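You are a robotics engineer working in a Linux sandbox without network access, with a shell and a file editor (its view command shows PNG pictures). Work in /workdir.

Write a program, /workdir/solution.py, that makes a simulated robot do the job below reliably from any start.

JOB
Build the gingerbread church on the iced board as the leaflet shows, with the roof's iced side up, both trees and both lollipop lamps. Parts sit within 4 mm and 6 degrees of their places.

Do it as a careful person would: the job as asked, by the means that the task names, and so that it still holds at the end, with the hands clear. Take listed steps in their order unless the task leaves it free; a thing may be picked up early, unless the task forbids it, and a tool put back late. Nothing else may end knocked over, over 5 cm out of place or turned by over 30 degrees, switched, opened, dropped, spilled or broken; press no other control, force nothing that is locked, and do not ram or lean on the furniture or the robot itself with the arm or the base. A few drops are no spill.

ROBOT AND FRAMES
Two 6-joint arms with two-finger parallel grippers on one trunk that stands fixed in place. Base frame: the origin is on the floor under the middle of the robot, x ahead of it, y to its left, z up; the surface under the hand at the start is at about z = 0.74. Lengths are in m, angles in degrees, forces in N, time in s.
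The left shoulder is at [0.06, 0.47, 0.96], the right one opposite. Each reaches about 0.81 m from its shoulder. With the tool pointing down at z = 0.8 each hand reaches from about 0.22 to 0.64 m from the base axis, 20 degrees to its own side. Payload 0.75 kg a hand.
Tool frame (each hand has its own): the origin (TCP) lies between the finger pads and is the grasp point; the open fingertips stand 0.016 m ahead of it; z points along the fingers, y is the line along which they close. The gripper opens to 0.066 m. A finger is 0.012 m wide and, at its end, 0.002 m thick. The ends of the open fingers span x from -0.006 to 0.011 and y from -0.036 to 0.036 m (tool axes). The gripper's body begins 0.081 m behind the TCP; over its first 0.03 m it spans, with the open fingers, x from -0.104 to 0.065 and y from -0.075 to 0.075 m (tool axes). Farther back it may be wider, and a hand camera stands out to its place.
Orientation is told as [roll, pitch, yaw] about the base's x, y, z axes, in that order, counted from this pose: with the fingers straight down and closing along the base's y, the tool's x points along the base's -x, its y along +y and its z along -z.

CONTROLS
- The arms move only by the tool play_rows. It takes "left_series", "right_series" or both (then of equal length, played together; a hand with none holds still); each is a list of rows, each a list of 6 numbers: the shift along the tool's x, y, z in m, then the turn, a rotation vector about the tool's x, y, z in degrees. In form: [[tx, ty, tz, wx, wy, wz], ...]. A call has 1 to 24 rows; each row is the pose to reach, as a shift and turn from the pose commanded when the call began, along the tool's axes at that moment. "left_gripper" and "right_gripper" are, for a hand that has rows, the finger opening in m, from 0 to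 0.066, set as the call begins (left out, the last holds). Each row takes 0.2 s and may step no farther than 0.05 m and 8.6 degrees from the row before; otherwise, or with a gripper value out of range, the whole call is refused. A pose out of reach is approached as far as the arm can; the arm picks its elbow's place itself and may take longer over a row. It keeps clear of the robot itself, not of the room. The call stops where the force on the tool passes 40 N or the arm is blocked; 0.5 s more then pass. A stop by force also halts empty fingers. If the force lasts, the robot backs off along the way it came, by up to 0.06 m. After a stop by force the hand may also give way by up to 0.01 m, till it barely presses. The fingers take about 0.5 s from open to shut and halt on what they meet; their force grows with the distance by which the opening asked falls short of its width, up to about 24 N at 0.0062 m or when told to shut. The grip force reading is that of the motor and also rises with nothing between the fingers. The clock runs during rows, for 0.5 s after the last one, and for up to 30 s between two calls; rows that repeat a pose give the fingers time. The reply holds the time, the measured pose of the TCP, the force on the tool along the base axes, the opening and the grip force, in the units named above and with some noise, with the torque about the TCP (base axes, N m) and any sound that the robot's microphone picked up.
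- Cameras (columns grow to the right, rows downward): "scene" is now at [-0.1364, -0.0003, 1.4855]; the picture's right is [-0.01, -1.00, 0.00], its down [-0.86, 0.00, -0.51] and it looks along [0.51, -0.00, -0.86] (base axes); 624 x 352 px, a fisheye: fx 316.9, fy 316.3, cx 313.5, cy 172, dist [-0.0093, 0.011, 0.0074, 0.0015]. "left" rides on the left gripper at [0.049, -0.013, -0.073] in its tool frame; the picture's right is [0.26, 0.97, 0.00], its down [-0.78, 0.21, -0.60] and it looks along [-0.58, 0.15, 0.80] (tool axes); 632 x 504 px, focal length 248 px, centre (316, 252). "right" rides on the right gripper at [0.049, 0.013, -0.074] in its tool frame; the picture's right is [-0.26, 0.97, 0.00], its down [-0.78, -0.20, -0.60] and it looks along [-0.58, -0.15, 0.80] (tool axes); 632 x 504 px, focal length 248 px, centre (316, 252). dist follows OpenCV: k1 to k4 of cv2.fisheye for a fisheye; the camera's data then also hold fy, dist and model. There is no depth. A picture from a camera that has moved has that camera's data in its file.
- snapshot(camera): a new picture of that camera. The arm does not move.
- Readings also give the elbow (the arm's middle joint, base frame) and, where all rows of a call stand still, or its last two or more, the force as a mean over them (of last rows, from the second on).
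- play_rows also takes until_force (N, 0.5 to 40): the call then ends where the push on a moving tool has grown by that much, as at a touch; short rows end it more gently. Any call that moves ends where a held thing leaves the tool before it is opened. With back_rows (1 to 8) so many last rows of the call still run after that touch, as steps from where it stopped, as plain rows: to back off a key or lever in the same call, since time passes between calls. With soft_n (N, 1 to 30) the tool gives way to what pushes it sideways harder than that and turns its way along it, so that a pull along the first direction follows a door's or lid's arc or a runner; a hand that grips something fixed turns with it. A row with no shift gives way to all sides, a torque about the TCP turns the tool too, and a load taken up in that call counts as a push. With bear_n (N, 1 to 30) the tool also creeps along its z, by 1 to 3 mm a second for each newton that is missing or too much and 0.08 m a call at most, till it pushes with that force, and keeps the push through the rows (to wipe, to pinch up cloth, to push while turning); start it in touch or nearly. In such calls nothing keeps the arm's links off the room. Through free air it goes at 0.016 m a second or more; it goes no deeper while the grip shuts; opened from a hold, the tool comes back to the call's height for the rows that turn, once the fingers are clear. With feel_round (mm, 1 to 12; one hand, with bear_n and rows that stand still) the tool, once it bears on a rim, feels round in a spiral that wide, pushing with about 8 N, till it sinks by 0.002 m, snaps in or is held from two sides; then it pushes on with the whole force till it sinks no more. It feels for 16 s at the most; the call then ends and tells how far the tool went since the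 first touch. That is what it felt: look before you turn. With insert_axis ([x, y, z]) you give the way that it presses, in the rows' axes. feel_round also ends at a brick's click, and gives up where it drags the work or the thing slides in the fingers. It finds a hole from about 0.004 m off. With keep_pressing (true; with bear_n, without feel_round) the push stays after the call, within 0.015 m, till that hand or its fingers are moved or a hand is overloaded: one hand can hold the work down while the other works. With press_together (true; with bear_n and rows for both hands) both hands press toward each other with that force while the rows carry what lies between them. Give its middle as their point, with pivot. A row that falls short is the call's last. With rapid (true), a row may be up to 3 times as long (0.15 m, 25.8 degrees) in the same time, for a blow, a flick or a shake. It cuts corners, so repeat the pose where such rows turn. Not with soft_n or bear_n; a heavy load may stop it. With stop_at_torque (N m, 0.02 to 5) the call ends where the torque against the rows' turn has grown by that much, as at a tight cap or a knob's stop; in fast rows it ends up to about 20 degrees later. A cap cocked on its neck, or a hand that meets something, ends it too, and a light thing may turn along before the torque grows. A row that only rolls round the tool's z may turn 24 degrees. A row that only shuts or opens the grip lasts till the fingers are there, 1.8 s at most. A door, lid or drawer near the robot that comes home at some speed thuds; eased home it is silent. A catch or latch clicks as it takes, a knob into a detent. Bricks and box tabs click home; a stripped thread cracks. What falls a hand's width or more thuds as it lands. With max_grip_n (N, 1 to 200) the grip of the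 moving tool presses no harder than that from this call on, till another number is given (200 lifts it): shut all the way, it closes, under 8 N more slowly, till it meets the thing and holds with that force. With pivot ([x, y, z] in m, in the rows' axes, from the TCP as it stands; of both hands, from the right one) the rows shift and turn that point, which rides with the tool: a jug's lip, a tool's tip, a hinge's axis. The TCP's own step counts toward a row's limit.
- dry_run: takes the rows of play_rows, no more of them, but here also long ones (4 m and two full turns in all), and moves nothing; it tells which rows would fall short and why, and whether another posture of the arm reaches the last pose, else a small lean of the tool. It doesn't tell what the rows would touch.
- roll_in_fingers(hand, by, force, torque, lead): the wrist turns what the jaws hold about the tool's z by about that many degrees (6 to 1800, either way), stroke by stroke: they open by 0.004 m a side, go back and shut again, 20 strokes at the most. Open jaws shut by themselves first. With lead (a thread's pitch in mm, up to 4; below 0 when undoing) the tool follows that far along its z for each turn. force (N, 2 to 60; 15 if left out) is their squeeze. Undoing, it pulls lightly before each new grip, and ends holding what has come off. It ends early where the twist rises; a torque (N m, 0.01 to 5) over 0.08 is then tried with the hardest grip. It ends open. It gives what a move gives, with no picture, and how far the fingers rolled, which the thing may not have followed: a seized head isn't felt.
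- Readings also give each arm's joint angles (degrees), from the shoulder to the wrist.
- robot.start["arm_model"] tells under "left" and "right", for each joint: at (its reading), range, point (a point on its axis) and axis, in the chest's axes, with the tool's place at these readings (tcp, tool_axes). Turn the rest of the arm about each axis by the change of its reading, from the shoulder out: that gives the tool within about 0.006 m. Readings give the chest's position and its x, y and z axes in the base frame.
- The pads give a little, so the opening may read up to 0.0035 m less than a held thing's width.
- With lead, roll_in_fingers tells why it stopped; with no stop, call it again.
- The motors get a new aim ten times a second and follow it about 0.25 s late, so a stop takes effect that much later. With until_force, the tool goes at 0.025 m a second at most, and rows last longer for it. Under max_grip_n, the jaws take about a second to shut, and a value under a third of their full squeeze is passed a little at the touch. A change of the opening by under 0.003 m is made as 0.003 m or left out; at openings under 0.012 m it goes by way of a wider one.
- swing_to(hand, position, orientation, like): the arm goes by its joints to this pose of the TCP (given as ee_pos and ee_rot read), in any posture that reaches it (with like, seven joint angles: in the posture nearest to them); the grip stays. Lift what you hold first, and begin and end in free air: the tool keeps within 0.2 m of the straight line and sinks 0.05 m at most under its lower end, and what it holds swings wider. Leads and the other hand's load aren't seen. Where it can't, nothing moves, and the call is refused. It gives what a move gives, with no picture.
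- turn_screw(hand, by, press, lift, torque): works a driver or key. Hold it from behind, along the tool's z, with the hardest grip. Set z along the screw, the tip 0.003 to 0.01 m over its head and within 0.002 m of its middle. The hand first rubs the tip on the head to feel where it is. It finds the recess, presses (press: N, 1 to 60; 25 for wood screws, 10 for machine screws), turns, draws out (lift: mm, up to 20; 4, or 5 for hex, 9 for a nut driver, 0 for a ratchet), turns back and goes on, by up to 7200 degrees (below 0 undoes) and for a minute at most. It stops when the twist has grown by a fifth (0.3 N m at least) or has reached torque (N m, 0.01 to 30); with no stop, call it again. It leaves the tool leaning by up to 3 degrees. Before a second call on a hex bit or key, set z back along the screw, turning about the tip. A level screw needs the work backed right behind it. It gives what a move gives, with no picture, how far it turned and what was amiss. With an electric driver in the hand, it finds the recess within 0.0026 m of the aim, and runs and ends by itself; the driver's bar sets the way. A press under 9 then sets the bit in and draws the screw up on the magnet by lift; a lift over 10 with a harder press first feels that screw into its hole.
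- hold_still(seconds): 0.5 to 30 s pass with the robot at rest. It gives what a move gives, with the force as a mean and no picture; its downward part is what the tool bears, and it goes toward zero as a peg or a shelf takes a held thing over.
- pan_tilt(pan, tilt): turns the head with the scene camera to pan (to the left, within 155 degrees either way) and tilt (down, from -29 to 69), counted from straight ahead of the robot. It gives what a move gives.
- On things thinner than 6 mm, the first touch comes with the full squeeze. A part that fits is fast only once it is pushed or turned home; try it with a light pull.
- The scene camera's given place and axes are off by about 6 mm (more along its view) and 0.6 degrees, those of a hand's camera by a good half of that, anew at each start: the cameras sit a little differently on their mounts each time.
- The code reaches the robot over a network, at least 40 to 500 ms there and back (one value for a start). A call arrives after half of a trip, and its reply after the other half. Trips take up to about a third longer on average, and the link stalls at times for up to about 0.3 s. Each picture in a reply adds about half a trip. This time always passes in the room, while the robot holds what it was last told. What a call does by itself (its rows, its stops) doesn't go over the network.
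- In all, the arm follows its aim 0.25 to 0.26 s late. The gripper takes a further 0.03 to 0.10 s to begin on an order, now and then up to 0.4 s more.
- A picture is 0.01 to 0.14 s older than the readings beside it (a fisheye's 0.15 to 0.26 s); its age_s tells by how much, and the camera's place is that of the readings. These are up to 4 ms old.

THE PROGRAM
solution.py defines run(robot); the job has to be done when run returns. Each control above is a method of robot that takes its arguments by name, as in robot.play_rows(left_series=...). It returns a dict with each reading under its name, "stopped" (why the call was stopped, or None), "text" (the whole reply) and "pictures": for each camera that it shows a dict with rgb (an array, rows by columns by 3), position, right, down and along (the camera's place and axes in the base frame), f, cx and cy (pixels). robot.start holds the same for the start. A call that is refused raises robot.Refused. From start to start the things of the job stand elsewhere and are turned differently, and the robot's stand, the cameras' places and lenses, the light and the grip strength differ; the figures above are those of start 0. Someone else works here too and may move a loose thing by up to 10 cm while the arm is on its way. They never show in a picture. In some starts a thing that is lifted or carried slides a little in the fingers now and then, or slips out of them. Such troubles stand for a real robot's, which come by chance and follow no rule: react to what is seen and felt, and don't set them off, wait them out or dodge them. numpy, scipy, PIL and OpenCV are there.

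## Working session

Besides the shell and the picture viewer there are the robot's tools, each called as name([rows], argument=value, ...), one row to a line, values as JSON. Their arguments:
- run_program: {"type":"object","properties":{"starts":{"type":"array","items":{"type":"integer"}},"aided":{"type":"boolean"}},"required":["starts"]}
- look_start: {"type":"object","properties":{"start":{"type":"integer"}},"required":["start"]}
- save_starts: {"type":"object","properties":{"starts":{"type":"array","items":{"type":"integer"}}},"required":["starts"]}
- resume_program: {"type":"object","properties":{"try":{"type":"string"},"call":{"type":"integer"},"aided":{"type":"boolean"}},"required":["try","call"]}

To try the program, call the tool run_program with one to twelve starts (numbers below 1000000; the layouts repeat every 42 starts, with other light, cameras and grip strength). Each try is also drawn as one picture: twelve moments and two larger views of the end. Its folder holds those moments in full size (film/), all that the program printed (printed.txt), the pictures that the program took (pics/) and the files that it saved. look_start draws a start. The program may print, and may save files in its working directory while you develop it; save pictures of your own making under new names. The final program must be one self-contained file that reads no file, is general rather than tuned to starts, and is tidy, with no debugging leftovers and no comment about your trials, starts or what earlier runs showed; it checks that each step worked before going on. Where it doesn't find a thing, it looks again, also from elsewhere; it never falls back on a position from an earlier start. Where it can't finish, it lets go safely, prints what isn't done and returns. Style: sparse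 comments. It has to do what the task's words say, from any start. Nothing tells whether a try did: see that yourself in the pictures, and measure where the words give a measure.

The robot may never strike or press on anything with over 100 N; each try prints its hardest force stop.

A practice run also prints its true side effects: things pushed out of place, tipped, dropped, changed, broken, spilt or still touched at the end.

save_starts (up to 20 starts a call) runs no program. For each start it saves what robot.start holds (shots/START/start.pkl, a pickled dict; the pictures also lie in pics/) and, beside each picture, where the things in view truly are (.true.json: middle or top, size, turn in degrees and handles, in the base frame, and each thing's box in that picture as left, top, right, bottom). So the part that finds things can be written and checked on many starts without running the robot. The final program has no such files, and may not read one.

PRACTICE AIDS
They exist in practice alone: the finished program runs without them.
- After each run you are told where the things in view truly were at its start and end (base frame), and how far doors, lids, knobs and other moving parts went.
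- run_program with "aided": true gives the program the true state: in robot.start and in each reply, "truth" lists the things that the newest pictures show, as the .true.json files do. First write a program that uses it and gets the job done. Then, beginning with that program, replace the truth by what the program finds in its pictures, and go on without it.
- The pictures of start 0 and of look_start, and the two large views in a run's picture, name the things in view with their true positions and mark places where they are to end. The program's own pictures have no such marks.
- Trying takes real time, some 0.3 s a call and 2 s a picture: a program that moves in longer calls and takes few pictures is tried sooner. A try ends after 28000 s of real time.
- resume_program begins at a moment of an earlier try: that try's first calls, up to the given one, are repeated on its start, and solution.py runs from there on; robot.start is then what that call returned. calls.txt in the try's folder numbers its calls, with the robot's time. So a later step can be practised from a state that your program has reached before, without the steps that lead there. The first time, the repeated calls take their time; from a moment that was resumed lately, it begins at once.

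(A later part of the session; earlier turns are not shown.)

```bash
cd /workdir && for p in "189 651" "190 514" "193 611" "194 676"; do set -- $p; echo "== $1"; awk -v a=$(($2-22)) -v b=$(($2+3)) '$1>=a && $1<=b' runs/066_start$1/log.txt | cut -c1-4,16-210; done; cat dbg.py | head -120
```

```text
== 189
 629 line l off [ -0.5  -0.3  -0.6 mm   0.2   0.2  -0.2 deg] f [ 1.2 -0.5  2.3] part [  0.7  -0.1   6.1 mm  -0.1   0.2  -0.1 deg]
 630 sink part [  1.2   0.2   1.2 mm  -0.1   0.0   0.2 deg] step 6.5 f [0.  0.5 3.4] 
 631 sink part [  2.0   0.5   0.8 mm   0.0  -0.2   0.3 deg] step 1.3 f [ 1.  -1.3  3.7] 
 631 peck candy cane 4 CAUGHT (12.7s)
 632 look r bo0:70/219 ritr2:34/24 nawa3:79/36 nawa4:69/52 ga5:76/63 ga6:56/42 ropa7:70/41 ropa8:69/371 caca9:67/81 lotowa11:65/28 ca19:56/25 
 634 grip l 15.0 -> 15.2 0.0 N 
 635 grip l 21 -> 21.2 0.1 N 
 636 line l off [  0.8   0.0  -0.8 mm   0.1   0.3  -0.2 deg] f [ 4.6 -4.3 -2.1]  
 637 look r bo0:68/208 ritr2:36/24 nawa3:79/40 nawa4:72/51 ga5:78/65 ga6:59/38 ropa7:75/41 ropa8:72/381 caca9:65/69 lotowa11:72/26 uptowa12:73/14 uptowa13:67/10 ca19:68/59 (4.3s)
 638 look l bo0:69/104 ritr2:70/69 ga6:81/30 ropa7:66/220 ropa8:62/238 caca9:63/146 lotowa10:78/32 uptowa13:54/46 lotrha14:81/93 ca19:71/123 lo21:81/20 
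 638 placed 11 candy cane [ -0.4  -0.4   0.7 mm  -0.0   0.0   0.0 deg] true-est -
 640 checkpoint 640
 640 ===== 12 spire
 642 look r ritr2:53/416 lotrha14:73/117 lotrha15:76/106 uptrha16:75/92 cr18:73/66 sp20:75/84 
 642 uncertainty 0.71 
 642 confirm spire True true-est - 
 642 plan l [ 0. -1. 77.] dir [ 0.11 -0.7  -0.71] release [  0.0   0.0   0.0 mm   0.0  -0.0  81.3 deg] cost 2.1 
 645 look l ritr2:57/298 lotrha15:83/50 uptrha16:80/163 uptrha17:81/107 sp20:84/142 
 646 grip l 29 -> 28.1 0.1 N 
 647 line l off [  0.1   0.5  -1.0 mm   0.1   0.3   0.3 deg] f [-3.8  8.7  1.7]  
 648 line l off [  0.4  -0.0  -1.4 mm   0.2   0.3   0.2 deg] f [-3.7  9.6  2.5]  
 649 grip l 0 -> 17.7 4.0 N 
 649 take spire [  0.6   0.0   2.1 mm   0.0   0.2   0.0 deg] (7.2s)
 650 line l off [ -0.8  -0.7  -0.2 mm  -0.2   0.0  -0.1 deg] f [ 1.4 -1.7 -4.4]  
 650 plan l [ 0. -2. 75.] dir [ 0.11 -0.7  -0.71] release [  0.0   0.0   0.0 mm   0.0  -0.0  45.0 deg] cost 0.0 
 651 !! play_rows stopped in row 18 (left hand): the held thing left the tool; the commanded pose is now the measured one None ['stopped in row 18 (left hand): the held thing left the tool; the comma
 652 anchor left adrift False off [ 0.02  0.06 -0.13 -0.02  0.39  0.  ] 
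 652 FAILED in carry the left arm stopped: stopped in row 18 (left hand): the held thing left the tool; the commanded pose is now the measured one
 652 lose spire 
== 190
 492 look r bo0:63/188 ga5:80/28 ga6:66/23 ropa7:64/240 ropa8:59/208 caca9:71/80 ca19:64/33 
 493 sink part [  1.0  -0.1   1.5 mm  -0.1  -0.6  -0.1 deg] step 6.8 f [-0.1 -0.3  2.5] 
 494 sink part [  1.2   0.1   1.3 mm  -0.1  -0.7  -0.1 deg] step 1.3 f [0.6 0.4 4.6] 
 495 sink part [  1.5   0.2   1.1 mm  -0.1  -0.7  -0.1 deg] step 1.2 f [-1.9  1.1  4.5] 
 495 peck candy cane 4 CAUGHT (8.1s)
 496 look r bo0:64/188 ga5:78/25 ga6:63/19 ropa7:63/236 ropa8:58/201 caca9:67/69 ca19:66/28 
 498 grip l 15.0 -> 15.1 0.0 N 
 499 grip l 21 -> 21.2 0.1 N 
 500 line l off [  0.3   0.4   0.2 mm  -0.0   0.1  -0.1 deg] f [ 5.8 -8.2 -1. ]  
 501 look r bo0:66/203 ga5:81/23 ga6:70/22 ropa7:66/301 ropa8:60/267 caca9:68/128 ca19:62/41 (4.3s)
 502 look l bo0:70/99 ga6:80/21 ropa7:71/215 ropa8:68/231 caca9:73/153 lotowa10:82/28 uptowa13:55/45 ca19:68/142 lo22:72/24 (4.5s)
 502 placed 11 candy cane [ -0.4  -0.1   0.8 mm  -0.6   0.0  -0.0 deg] true-est -
 505 checkpoint 505
 505 ===== 12 spire
 507 look r ritr2:63/504 nawa4:61/70 ga6:82/55 ropa8:43/34 lotrha15:77/53 uptrha16:75/122 uptrha17:72/100 cr18:72/82 sp20:73/103 
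 507 uncertainty 0.49 
 507 confirm spire True true-est - 
 507 plan r [ 3. -0. 73.] dir [-0.49  0.08 -0.87] release [  0.0   0.0   0.0 mm  -0.0  -0.0   8.7 deg] cost 0.5 
 509 look r ritr2:70/258 lotrha14:81/95 uptrha16:71/98 uptrha17:77/146 cr18:70/58 sp20:69/85 
 510 grip r 33 -> 33.1 0.0 N 
 511 line r off [ -0.6   0.0  -0.5 mm   0.0   0.0  -0.0 deg] f [-0.5 -0.4  1.7]  
 512 line r off [  0.9   0.1   1.3 mm  -0.1   0.1  -0.1 deg] f [ 1.2 -0.2  1.6]  
 513 grip r 0 -> 18.0 4.0 N 
 513 take spire [  1.0   0.0   0.4 mm   0.0   0.1  -0.0 deg] (7.6s)
 514 !! play_rows stopped in row 4 (right hand): the held thing left the tool; the commanded pose is now the measured one None ['stopped in row 4 (right hand): the held thing left the tool; the comma
 515 anchor right adrift False off [-0.04  0.01 -0.    0.04  0.09 -0.05] 
 515 FAILED in line the right arm stopped: stopped in row 4 (right hand): the held thing left the tool; the commanded pose is now the measured one
 515 FAILED in carry the right arm stopped: stopped in row 4 (right hand): the held thing left the tool; the commanded pose is now the measured one
 516 checkpoint 516
 516 ===== 12 spire
 516 plan r [ 2. -0. 74.] dir [-0.5   0.08 -0.87] release [  0.0   0.0   0.0 mm  -0.0  -0.0  15.0 deg] cost 0.0 
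== 193
 589 look l bo0:68/77 ritr2:79/49 ga6:81/33 ropa7:68/162 ropa8:62/164 caca9:62/93 uptowa13:55/44 ca19:68/67 
 591 look r ritr2:67/25 nawa3:47/51 ga6:56/74 ropa7:73/212 caca9:55/91 sp20:70/92 
 591 uncertainty 1.01 
 594 look r bo0:61/255 ga5:82/19 ga6:69/17 ropa7:44/63 ropa8:66/298 caca9:64/62 lotrha14:72/67 lotrha15:74/66 sp20:77/72 
 594 uncertainty 0.87 
 594 measure_held candy cane in hand [ -5.0  -0.0   6.0 mm   0.2 119.8  -0.4 deg] true-est - (24.0s)
 596 grip l 15.0 -> 15.2 0.7 N 
 597 grip l 21 -> 21.2 0.1 N 
 598 line l off [ -0.1  -0.2   0.6 mm   0.0  -0.0   0.0 deg] f [ 5.9 -6.6 -0.5]  
 599 look r bo0:60/261 ga5:79/19 ga6:70/17 ropa7:45/102 ropa8:67/324 caca9:60/105 lotowa10:76/27 uptowa13:50/26 lotrha14:75/64 lotrha15:75/61 sp20:78/67 
 600 look l bo0:62/93 ga6:80/27 ropa7:63/199 ropa8:64/225 caca9:60/154 lotowa10:78/25 uptowa13:55/40 lotrha14:72/17 ca19:65/144 lo21:74/29 lo22:67/32 
 600 placed 11 candy cane [ -0.7  -0.1  -1.2 mm  -0.2   0.2   0.0 deg] true-est -
 602 checkpoint 602
 602 ===== 12 spire
 604 look r ritr2:55/490 ga6:65/31 lotrha14:73/117 lotrha15:75/117 uptrha16:74/108 cr18:63/47 sp20:75/88 
 604 uncertainty 0.62 
 604 confirm spire True true-est - 
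 604 plan r [-3. -1. 73.] dir [ 0.66  0.25 -0.71] release [  0.0   0.0   0.0 mm  -0.0  -0.0 158.9 deg] cost 0.8 
 606 look r ritr2:74/121 lotrha14:81/161 lotrha15:83/20 uptrha17:75/107 cr18:70/83 sp20:72/97 
 607 grip r 33 -> 33.5 0.2 N 
 608 line r off [  0.2   0.0   0.3 mm  -0.0   0.0  -0.2 deg] f [ 1.1 -0.4  3.6]  
 609 line r off [  0.0  -0.2   1.3 mm  -0.1  -0.0  -0.3 deg] f [ 1.2 -0.8  2.4]  
 610 grip r 0 -> 16.9 6.1 N 
 610 take spire [  0.2  -0.0   0.5 mm   0.0   0.2   0.0 deg] (7.7s)
 611 !! play_rows stopped in row 8 (right hand): the held thing left the tool; the commanded pose is now the measured one None ['stopped in row 8 (right hand): the held thing left the tool; the comma
 612 anchor right adrift False off [ 0.01  0.01 -0.03 -0.03  0.15  0.04] 
 612 FAILED in line the right arm stopped: stopped in row 8 (right hand): the held thing left the tool; the commanded pose is now the measured one
 612 FAILED in carry the right arm stopped: stopped in row 8 (right hand): the held thing left the tool; the commanded pose is now the measured one
 612 lose spire 
== 194
 654 sink part [  0.8   0.4   0.7 mm   0.2   0.3  -0.2 deg] step 6.9 f [ 1.  -2.4  4.5] 
 655 sink part [  0.9   0.3   0.4 mm   0.2   0.3  -0.1 deg] step 1.3 f [-0.1  1.1  3.1] 
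 655 peck candy cane 4 through (8.1s)
 656 look r bo0:54/38 nawa4:73/29 ga5:55/64 ga6:39/21 ropa7:69/308 ropa8:68/66 caca9:54/66 lotowa10:65/33 lotowa11:64/26 uptowa12:51/44 ca19:53/14 
 658 grip l 15.0 -> 15.1 0.0 N 
 659 grip l 21 -> 21.2 0.0 N 
 660 line l off [  0.7  -0.2   0.1 mm  -0.1   0.0  -0.2 deg] f [ 6.5 -8.3 -0.5]  
 661 look r bo0:58/35 nawa4:73/29 ga5:57/66 ga6:33/15 ropa7:72/285 ropa8:72/36 caca9:55/97 lotowa10:59/50 lotowa11:70/24 uptowa12:53/41 uptowa13:59/22 ca19:54/72 (6.0s)
 662 look l bo0:68/91 ritr2:76/32 ga6:74/29 ropa7:69/204 ropa8:64/216 caca9:63/148 lotowa10:72/49 uptowa13:54/44 lotrha14:81/24 ca19:65/145 lo21:65/51 
 662 placed 11 candy cane [  0.2  -0.6   0.8 mm  -0.5  -0.1  -0.0 deg] true-est -
 665 checkpoint 665
 665 ===== 12 spire
 667 look r ritr2:53/422 lotrha14:74/94 lotrha15:73/101 uptrha16:73/92 cr18:68/42 sp20:73/82 
 667 uncertainty 0.59 
 667 confirm spire True true-est - 
 667 plan r [-3.  2. 73.] dir [ 0.44 -0.24 -0.87] release [  0.0   0.0   0.0 mm  -0.0  -0.0 149.1 deg] cost 0.5 
 669 look r ritr2:64/175 lotrha15:76/157 uptrha16:87/24 cr18:70/59 sp20:72/84 
 670 grip r 33 -> 33.1 0.2 N 
 671 line r off [  0.3  -0.1   0.6 mm   0.1  -0.1   0.1 deg] f [ 1.7 -1.1  3. ]  
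 672 line r off [ -0.7   0.0  -1.3 mm   0.1   0.0   0.0 deg] f [ 0.2 -1.   1.5]  
 673 grip r 0 -> 18.6 5.7 N 
 673 take spire [  0.4  -0.0   1.9 mm  -0.0   0.2   0.0 deg] (6.3s)
 674 line r off [  0.0  -0.5  -1.5 mm  -0.2   0.2  -0.1 deg] f [-1.2 -0.7 -3.4]  
 674 plan r [-2.  1. 72.] dir [ 0.44 -0.24 -0.86] release [  0.0   0.0   0.0 mm  -0.0  -0.0 150.0 deg] cost 0.0 
 676 !! play_rows stopped in row 21 (right hand): the held thing left the tool; the commanded pose is now the measured one None ['stopped in row 21 (right hand): the held thing left the tool; the com
 677 anchor right adrift False off [ 0.    0.01 -0.   -0.04  0.17 -0.07] 
 677 FAILED in carry the right arm stopped: stopped in row 21 (right hand): the held thing left the tool; the commanded pose is now the measured one
 677 lose spire 
import pickle, time, traceback, base64, zlib, sys
LOG = open('log.txt', 'w')
STOP_AFTER, STATE, SKIP = 99, None, ()
#OPTIONS
np.set_printoptions(suppress=True, linewidth=220, precision=2)


class Tap:
    def __init__(s, robot):
        s.robot, s.start, s.Refused, s.n, s.truth, s.clock, s.t0 = robot, robot.start, robot.Refused, 0, [], 0, time.time()

    def __getattr__(s, name):
        def call(**k):
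            s.n += 1
            r = getattr(s.robot, name)(**k)
            s.truth, s.clock = r.get('truth', s.truth) if name == 'snapshot' else s.truth, r.get('clock', s.clock)
            if r['stopped'] or 'sound' in r or 'out of reach' in r['text']:
                say('!!', name, r['stopped'], r.get('sound'), [l for l in r['text'].split('\n') if not l.startswith(('left_', 'right_', 'chest', 'head', 'clock', 'left joints', 'right joints'))], r['left_ee_pos'], r['right_ee_pos'])
            return r
        return call


def say(*a):
    print('%4d %5.0f %4.0f' % (TAP.n, TAP.clock, time.time() - TAP.t0), *a, file=LOG, flush=True)


def six(T):
    d = logm(T)
    return '[%5.1f %5.1f %5.1f mm %5.1f %5.1f %5.1f deg]' % (*d[3:] / MM, *d[:3] / DEG)


def traced(name, show):
    inner = getattr(Builder, name)

    def outer(s, *a, **k):
        t = time.time()
        try:
            r = inner(s, *a, **k)
        except Failed as e:
            say('FAILED in', name, e)
            raise
        text = show(s, r, *a, **k)
        if text:
            say(name, text, '(%.1fs)' % (time.time() - t) if time.time() - t > 4 else '')
        return r
    setattr(Builder, name, outer)


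def show_look(s, picture, hand, *a, **k):
    if picture is None:
        return 'REJECTED %.2f' % s.world.agreement()
    seen = [b for b in s.things if b.seen]
    found = s.world.outlines(picture, hand.camera, seen, 3)
    im = cv2.resize(np.clip(picture.rgb, 0, 255).astype(np.uint8), None, fx=2, fy=2, interpolation=cv2.INTER_CUBIC)
    for o in found.values():
        for p, w in zip(o.pixels, o.match(np.zeros(len(o.hue)), 0.9)[1]):
            cv2.circle(im, tuple(((p * 2 + .5) * 16).round().astype(int)), 14, (0, 255, 255) if w > .4 else (255, 0, 255), -1, cv2.LINE_AA, 4)
    cv2.imwrite('v%04d.jpg' % TAP.n, im[::-1, ::-1, ::-1], [cv2.IMWRITE_JPEG_QUALITY, 80])
    short = lambda b: ''.join(w[:2] for w in b.kind.split()) + str(s.things.index(b))
    return hand.side[0] + ' ' + ' '.join('%s:%.0f/%d' % (short(b), 100 * b.fit, b.seen) for b in seen)


def true_error(s, b):
    d = [(np.array(t['centre']) - b.middle, t.get('tilt'), t['yaw']) for t in TAP.truth if t['name'].split()[-1] == b.kind.split()[-1]]
    d = min(d, key=lambda x: norm(x[0])) if d else None
    return '%s tilt %s yaw %s' % ((d[0] / MM).round(1), d[1], d[2]) if d and norm(d[0]) < 0.05 else '-'


def checkpoint(s):
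    W, ix = s.world, lambda b: None if b is None else s.world.bodies.index(b)
    state = dict(n=TAP.n, P=W.P, bodies=[(ix(b.parent), b.local, b.known) for b in W.bodies], parts=[ix(g.part) for g in ALL_GOALS],
                 hands=[({k: v for k, v in vars(h).items() if isinstance(v, (np.ndarray, int, float))}, ix(h.held), h.joints.q) for h in s.hands],
                 own={k: v for k, v in vars(s).items() if k in ('gains', 'leaflet_anchor', 'surveyed')},
                 start={**{k: v for k, v in TAP.start.items() if '_ee_' in k}, 'pictures': {c: {**p, 'rgb': p['rgb'].shape} if not isinstance(p['rgb'], tuple) else p for c, p in TAP.start['pictures'].items()}})
    for p in state['start']['pictures'].values():
        p['rgb'] = p['rgb'] if isinstance(p['rgb'], tuple) else p['rgb'].shape
    pickle.dump(state, open('state%04d.pkl' % TAP.n, 'wb'))
    say('checkpoint', TAP.n)


def restore(s, state):
    W = s.world
    W.P, TAP.n = state['P'], state['n']
    for b, (parent, local, known) in zip(W.bodies, state['bodies']):
        b.parent, b.local, b.known = None if parent is None else W.bodies[parent], local, known
    for g, k in zip(ALL_GOALS, state['parts']):
        g.part = None if k is None else W.bodies[k]
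    for h, (values, held, q) in zip(s.hands, state['hands']):
        vars(h).update({k: v for k, v in values.items() if np.shape(v) == np.shape(getattr(h, k))})
        h.held, h.joints.q = None if held is None else W.bodies[held], q
    vars(s).update(state['own'])


def part_off(s, hand):
    goal, release = s.now
    B, got = s.board.pose, hand.held.pose @ inv(release)
    want = B @ goal.target((got - B @ goal.target())[2, 3] / MM)
    return six(pose(B[:3, :3].T @ got[:3, :3] @ want[:3, :3].T @ B[:3, :3], B[:3, :3].T @ (got - want)[:3, 3]))


def show_line(s, ok, hand, T, *a, **k):
    e = pose((hand.tool.pose @ inv(T))[:3, :3], (hand.tool.pose - T)[:3, 3])
    extra = 'part ' + part_off(s, hand) if hand.held and getattr(s, 'now', None) else ''
    return '%s off %s f %s %s' % (hand.side[0], six(e), np.array(s.reply[hand.side + '_ft_force']), extra)


inner_seat, inner_install = Builder.seat, Builder.install


def seat(s, goal, hand, release, **k):
    s.now = goal, release
    try:
        return inner_seat(s, goal, hand, release, **k)
    finally:
        s.now = None


def install(s, goal):
    k = ALL_GOALS.index(goal)
    checkpoint(s)
```

```bash
cd /workdir && ls runs/066_start189 | grep -v '^v0\|^v1\|^state' ; cat runs/066_start189/printed.txt | tail; awk '$1>=651 && $1<=700' runs/066_start189/log.txt | cut -c1-4,16-190; grep -l "left the tool" runs/0[4-6]*/log.txt | wc -l; for f in $(grep -l "left the tool" runs/0[4-6]*/log.txt); do echo -n "$f: "; awk '/=====/{g=$5" "$6" "$7} /!! play_rows.*left the tool/{printf "%s@%s; ", g, $1}' $f; echo; done
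```

```text
calls.txt
film
film.png
log.txt
moves.pkl
pics
printed.txt
solution.py
Giving up: the spire could not be put in its place
Not done: spire is not in its place.
Not done: cross is not in its place.
Not done: lower tree half is not in its place.
Not done: lower tree half is not in its place.
Not done: upper tree half is not in its place.
Not done: upper tree half is not in its place.
Not done: lollipop is not in its place.
Not done: lollipop is not in its place.
calls 888 real 2701 s cpu 499
 651 !! play_rows stopped in row 18 (left hand): the held thing left the tool; the commanded pose is now the measured one None ['stopped in row 18 (left hand): the held thing left
 652 anchor left adrift False off [ 0.02  0.06 -0.13 -0.02  0.39  0.  ] 
 652 FAILED in carry the left arm stopped: stopped in row 18 (left hand): the held thing left the tool; the commanded pose is now the measured one
 652 lose spire 
 656 look r bo0:65/189 ritr2:71/267 nawa3:67/54 nawa4:49/20 ga5:83/29 ga6:71/45 ropa7:49/170 ropa8:68/336 caca9:67/156 lotowa10:85/61 uptowa12:64/41 uptowa13:54/41 lotrha14:78/15 
 658 look r bo0:68/259 ritr2:74/62 nawa3:67/74 nawa4:57/47 ga5:76/30 ga6:75/78 ropa7:39/93 ropa8:65/215 lotowa10:64/12 lotrha14:74/143 
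 661 look r bo0:59/88 ritr2:68/309 nawa3:57/74 nawa4:14/39 ga5:78/38 ga6:51/48 ropa7:75/365 ropa8:71/18 caca9:71/110 lotowa10:71/91 lotowa11:82/41 uptowa12:54/44 uptowa13:59/20 lo
 665 look r bo0:63/264 ritr2:76/86 ga6:82/13 lotrha14:75/22 lotrha15:83/78 uptrha16:79/39 
 669 look l bo0:66/101 ga5:79/21 ga6:78/27 ropa7:69/300 ropa8:54/77 caca9:66/63 lotowa10:62/20 uptowa12:59/69 uptowa13:71/53 lotrha14:80/68 lotrha15:76/59 
 671 look l bo0:57/315 ritr2:54/110 nawa4:75/44 ga5:79/48 ga6:76/50 ropa8:78/297 caca9:66/42 lotowa10:58/164 lotowa11:76/114 uptowa12:79/47 uptowa13:63/86 lotrha14:73/129 lotrha15
 674 look r ritr2:60/512 lotrha14:77/37 lotrha15:82/43 uptrha16:75/51 uptrha17:76/53 
 676 look r ritr2:72/267 lotrha15:77/126 uptrha16:76/92 uptrha17:75/11 cr18:68/70 
 678 look r bo0:54/10 ritr2:68/179 ga6:65/12 lotrha14:79/37 
 681 look l  
 684 look r ritr2:58/243 
 688 look l letr1:68/336 ga5:61/28 ropa7:57/187 caca9:45/27 lotowa10:56/99 lotowa11:56/113 uptowa12:62/134 uptowa13:65/106 ca19:58/111 
 690 look l bo0:66/120 letr1:66/84 nawa4:52/50 ga5:68/12 ropa8:75/94 caca9:58/30 lotowa10:56/111 lotowa11:64/139 uptowa12:77/129 uptowa13:55/118 ca19:69/174 lo21:67/98 
 694 look r ritr2:69/131 uptrha17:86/48 
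 697 look r ritr2:68/310 uptrha16:77/25 uptrha17:76/76 cr18:73/69 
13
runs/050_start70/log.txt: @45; 
runs/051_start60/log.txt: 18 lollipop @852; 18 lollipop @1009; 
runs/051_start70/log.txt: @46; 
runs/051_start80/log.txt: 18 lollipop @820; 18 lollipop @1055; 
runs/051_start81/log.txt: 18 lollipop @854; 18 lollipop @982; 
runs/058_start45/log.txt: 19 lollipop @378; 
runs/062_start111/log.txt: 13 cross @593; 13 cross @595; 
runs/062_start86/log.txt: 9 roof panel@477; 
runs/064_start142/log.txt: 12 spire @602; 
runs/066_start189/log.txt: 12 spire @651; 
runs/066_start190/log.txt: 12 spire @514; 
runs/066_start193/log.txt: 12 spire @611; 
runs/066_start194/log.txt: 12 spire @676; 
```

```bash
cd /workdir && cat te.py; ls runs/066_start189/*.json runs/066_start189/*.png runs/066_start189/film | head -30
```

```text
"""True end offsets in the board frame, fitted from the truth lines of the logs."""
import re,glob,numpy as np,ast,sys
np.set_printoptions(suppress=True,precision=1,linewidth=220)
NOM={'gable':[(-8.9,31.3),(101.1,31.3)],'nave wall':[(46.1,71.3),(46.1,-8.7)],'tower wall':[(-53.9,31.3),(-93.9,31.3),(-73.9,51.3),(-73.9,11.3)],
     'tree half':[(21.1,-66.7),(99.1,-66.7)],'board':[(1.1,1.3)],'cap':[(-73.9,31.3)],'stick':[(46.1,31.3)],'lollipop':[(-108.9,-66.7),(-50.9,-66.7)],'panel':[(46.1,60.9),(46.1,1.7)],
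     'cone':[(-73.9,31.3)],'spire':[(-73.9,31.3)],'cross':[(-73.9,31.3)]}
for f in sorted(sum((glob.glob('runs/%s_start*/log.txt'%r) for r in sys.argv[1:]),[])):
    t=open(f).read()
    items={}
    for m in re.findall(r'truth \w+ (\[.*\])',t):
        for d in ast.literal_eval(m): items[(d['name'],tuple(d['centre']))]=d
    est={int(k):np.array([float(x) for x in a.split()]) for k,a,b in re.findall(r'final (\d+) .*?\[(.*?) mm (.*?) deg\]',t)}
    b=[d for d in items.values() if 'board' in d['name']]
    if not b or len(est)<14: continue
    b=b[0]; c=np.array(b['centre'][:2])*1000; a=np.radians(b['yaw'])
    for it in range(3):
        R=np.array([[np.cos(a),-np.sin(a)],[np.sin(a),np.cos(a)]]); rows=[]
        for d in items.values():
            key=next((k for k in NOM if d['name'].endswith(k)),None)
            if not key: print('?',d['name']); continue
            p=(np.array(d['centre'][:2])*1000-c)@R; n=min(NOM[key],key=lambda n:np.hypot(*(p-n)))
            rows.append((key,np.array(n),p-n,d))
        use=[(n,e,w) for k,n,e,d in rows for w in [{'board':2,'gable':1,'tree half':.7}.get(k,0)] if w and np.hypot(*e)<5]
        A=np.array([np.array(r)*w for n,e,w in use for r in ([1,0,-n[1]],[0,1,n[0]])]+[[0,0,100]]); y=np.array([x*w for n,e,w in use for x in e]+[100*(np.radians(b['yaw'])-a)])
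        s=np.linalg.lstsq(A,y,rcond=None)[0]; c=c+R@s[:2]; a+=s[2]
    tw=[e for k,n,e,d in rows if k=='tower wall' and n[0]==-73.9]
    worst=max(rows,key=lambda r:np.hypot(*r[2]))
    print(f[5:-8],'upper walls true',np.mean(tw,0) if tw else '-','est',(est[6]+est[7])[:2]/2,'| cap true',[e for k,n,e,d in rows if k=='cap'],'est',est[10][:2],'spire',est[12][:2],'cross',est[13][:2],
          '| worst',worst[0],worst[2],'| lamps',[d['tilt'] for k,n,e,d in rows if k=='lollipop'],[ (k,e,d['tilt']) for k,n,e,d in rows if k in('cone','spire','cross')])
    print('      stick',[e for k,n,e,d in rows if k=='stick'],'est u %.1f v %.1f'%(est[11][2],est[11][1]),'| panels',[e for k,n,e,d in sorted(rows,key=lambda r:-r[1][1]) if k=='panel'],'est u %.1f %.1f'%(-est[8][0],est[9][0]))
runs/066_start189/film.png

runs/066_start189/film:
00_0s.png
01_47s.png
02_127s.png
03_219s.png
04_382s.png
05_591s.png
06_915s.png
07_1133s.png
08_1401s.png
09_1726s.png
10_2362s.png
11_2513s.pngls: cannot access 'runs/066_start189/*.json': No such file or directory
```

```bash
cd /workdir && python3 -c "
from PIL import Image
im=Image.open('runs/066_start189/film.png'); print(im.size)
im=Image.open('runs/066_start189/film/11_2513s.png'); print(im.size)
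"; grep -n "truth" runs/066_start189/log.txt | cut -c1-900 | tail -3; cat sh.py
```

```text
(1280, 1000)
(640, 400)
732: 886  2513 2700 truth scene [{'name': 'iced cake board', 'centre': [0.351, 0.13, 0.751], 'size': [0.28, 0.215, 0.023], 'yaw': -90.0, 'tilt': 0, 'foot_top_z': [0.74, 0.763]}, {'name': 'gingerbread gable', 'centre': [0.381, 0.03, 0.806], 'size': [0.126, 0.006, 0.112], 'yaw': -180.0, 'tilt': 0, 'foot_top_z': [0.75, 0.862]}, {'name': 'nave wall', 'centre': [0.341, 0.085, 0.783], 'size': [0.14, 0.006, 0.066], 'yaw': -90.0, 'tilt': 0, 'foot_top_z': [0.75, 0.816]}, {'name': 'roof panel', 'centre': [0.351, 0.084, 0.836], 'size': [0.146, 0.006, 0.074], 'yaw': -90.0, 'tilt': 45, 'foot_top_z': [0.808, 0.865]}, {'name': 'tower wall', 'centre': [0.382, 0.184, 0.812], 'size': [0.068, 0.006, 0.125], 'yaw': -179.0, 'tilt': 0, 'foot_top_z': [0.75, 0.875]}, {'name': 'tower wall', 'centre': [0.401, 0.206, 0.812], 'size': [0.068, 0.006, 0.125], 'yaw': -90.0, 'tilt': 1, 'foot_top_z': [0.75, 0.875]}, {'na
733: 887  2513 2701 truth left [{'name': 'iced cake board', 'centre': [0.351, 0.13, 0.751], 'size': [0.28, 0.215, 0.023], 'yaw': -90.0, 'tilt': 0, 'foot_top_z': [0.74, 0.763]}, {'name': 'gingerbread gable', 'centre': [0.381, 0.03, 0.806], 'size': [0.126, 0.006, 0.112], 'yaw': -180.0, 'tilt': 0, 'foot_top_z': [0.75, 0.862]}, {'name': 'nave wall', 'centre': [0.341, 0.085, 0.783], 'size': [0.14, 0.006, 0.066], 'yaw': -90.0, 'tilt': 0, 'foot_top_z': [0.75, 0.816]}, {'name': 'roof panel', 'centre': [0.351, 0.084, 0.836], 'size': [0.146, 0.006, 0.074], 'yaw': -90.0, 'tilt': 45, 'foot_top_z': [0.808, 0.865]}, {'name': 'tower wall', 'centre': [0.382, 0.184, 0.812], 'size': [0.068, 0.006, 0.125], 'yaw': -179.0, 'tilt': 0, 'foot_top_z': [0.75, 0.875]}, {'name': 'tower wall', 'centre':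 [0.401, 0.206, 0.812], 'size': [0.068, 0.006, 0.125], 'yaw': -90.0, 'tilt': 1, 'foot_top_z': [0.75, 0.875]}, {'nam
734: 888  2513 2701 truth right [{'name': 'iced cake board', 'centre': [0.351, 0.13, 0.751], 'size': [0.28, 0.215, 0.023], 'yaw': -90.0, 'tilt': 0, 'foot_top_z': [0.74, 0.763]}, {'name': 'nave wall', 'centre': [0.341, 0.085, 0.783], 'size': [0.14, 0.006, 0.066], 'yaw': -90.0, 'tilt': 0, 'foot_top_z': [0.75, 0.816]}, {'name': 'roof panel', 'centre': [0.351, 0.084, 0.836], 'size': [0.146, 0.006, 0.074], 'yaw': -90.0, 'tilt': 45, 'foot_top_z': [0.808, 0.865]}, {'name': 'tower wall', 'centre': [0.382, 0.184, 0.812], 'size': [0.068, 0.006, 0.125], 'yaw': -179.0, 'tilt': 0, 'foot_top_z': [0.75, 0.875]}, {'name': 'tower wall', 'centre': [0.401, 0.206, 0.812], 'size': [0.068, 0.006, 0.125], 'yaw': -90.0, 'tilt': 1, 'foot_top_z': [0.75, 0.875]}, {'name': 'cookie tree half', 'centre': [0.382, -0.063, 0.779], 'size': [0.052, 0.006, 0.062], 'yaw': 1.0, 'tilt': 0, 'foot_top_z': [0.748, 0.81]}, {'name
import sys,glob
from tools import *
run=sorted(glob.glob('runs/%s*'%sys.argv[1]))[0];sc=float(sys.argv[2]);n=int(sys.argv[3])
ims=[]
for a in sys.argv[4:]:
    a,*crop=a.split(':')
    if a.isdigit(): a=str(min((int(f[-8:-4]) for f in glob.glob(f'{run}/v*.jpg')),key=lambda k:abs(k-int(a))))
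    f=(glob.glob(f'{run}/v{int(a):04d}.jpg') if a.isdigit() else glob.glob(f'{run}/**/{a}*',recursive=True))[0];im=load(f)
    if '/pics/' in f and 'scene' not in f: im=im[::-1,::-1]
    if crop: x,y,w,h=map(int,crop[0].split(','));im=im[y:y+h,x:x+w]
    ims.append(label(cv2.resize(np.ascontiguousarray(im),None,fx=sc,fy=sc,interpolation=cv2.INTER_AREA if sc<1 else cv2.INTER_CUBIC),a))
save('tmp/a.png',grid(ims,n))
```

View /workdir/runs/066_start189/film.png

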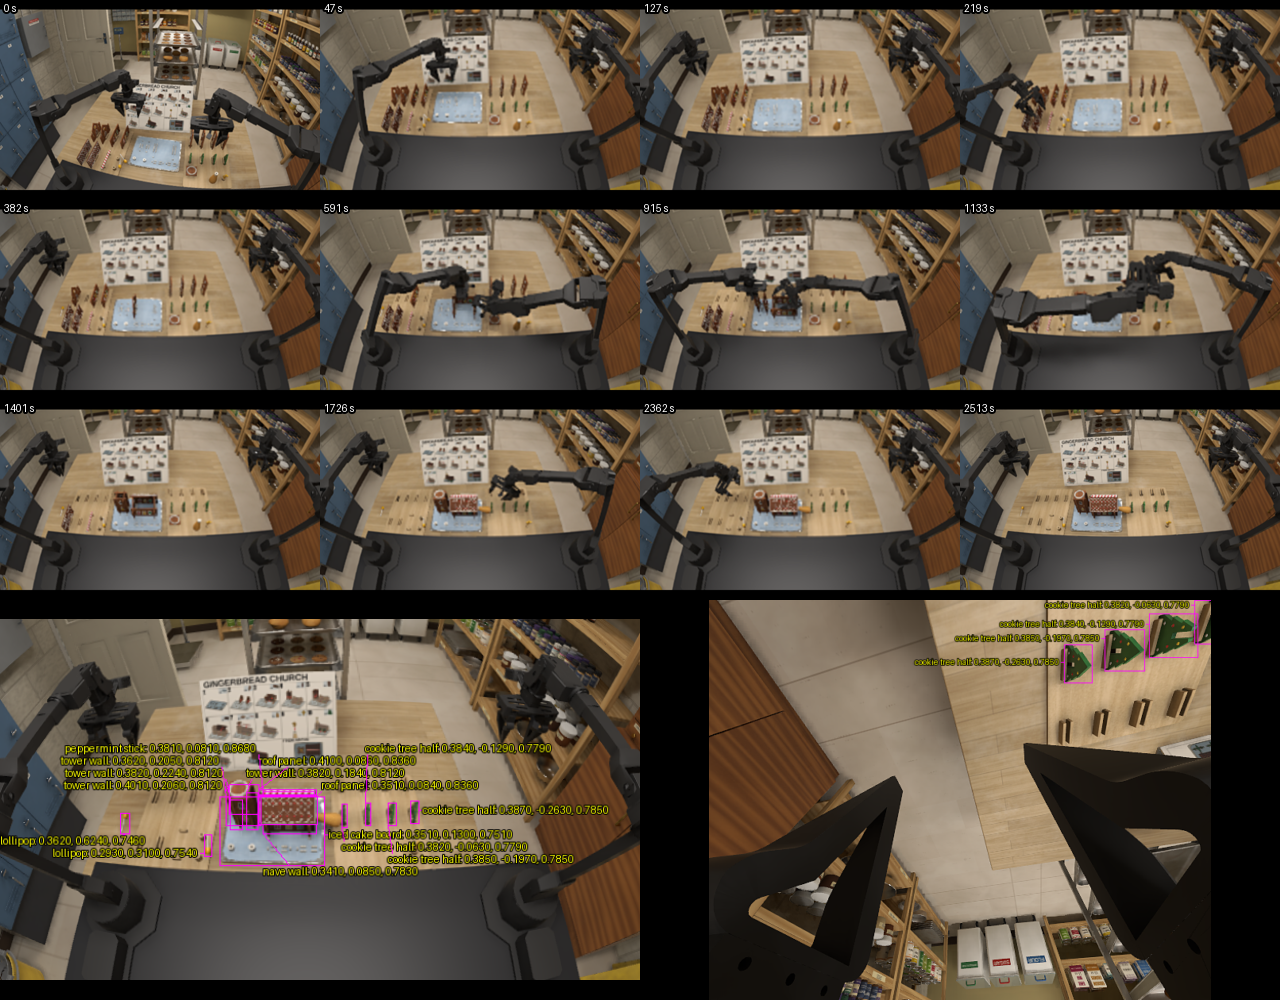

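```bash
cd /workdir && python3 sh.py 066_start189 0.6 2 656 658 661 665
```

```text
(no output)
```

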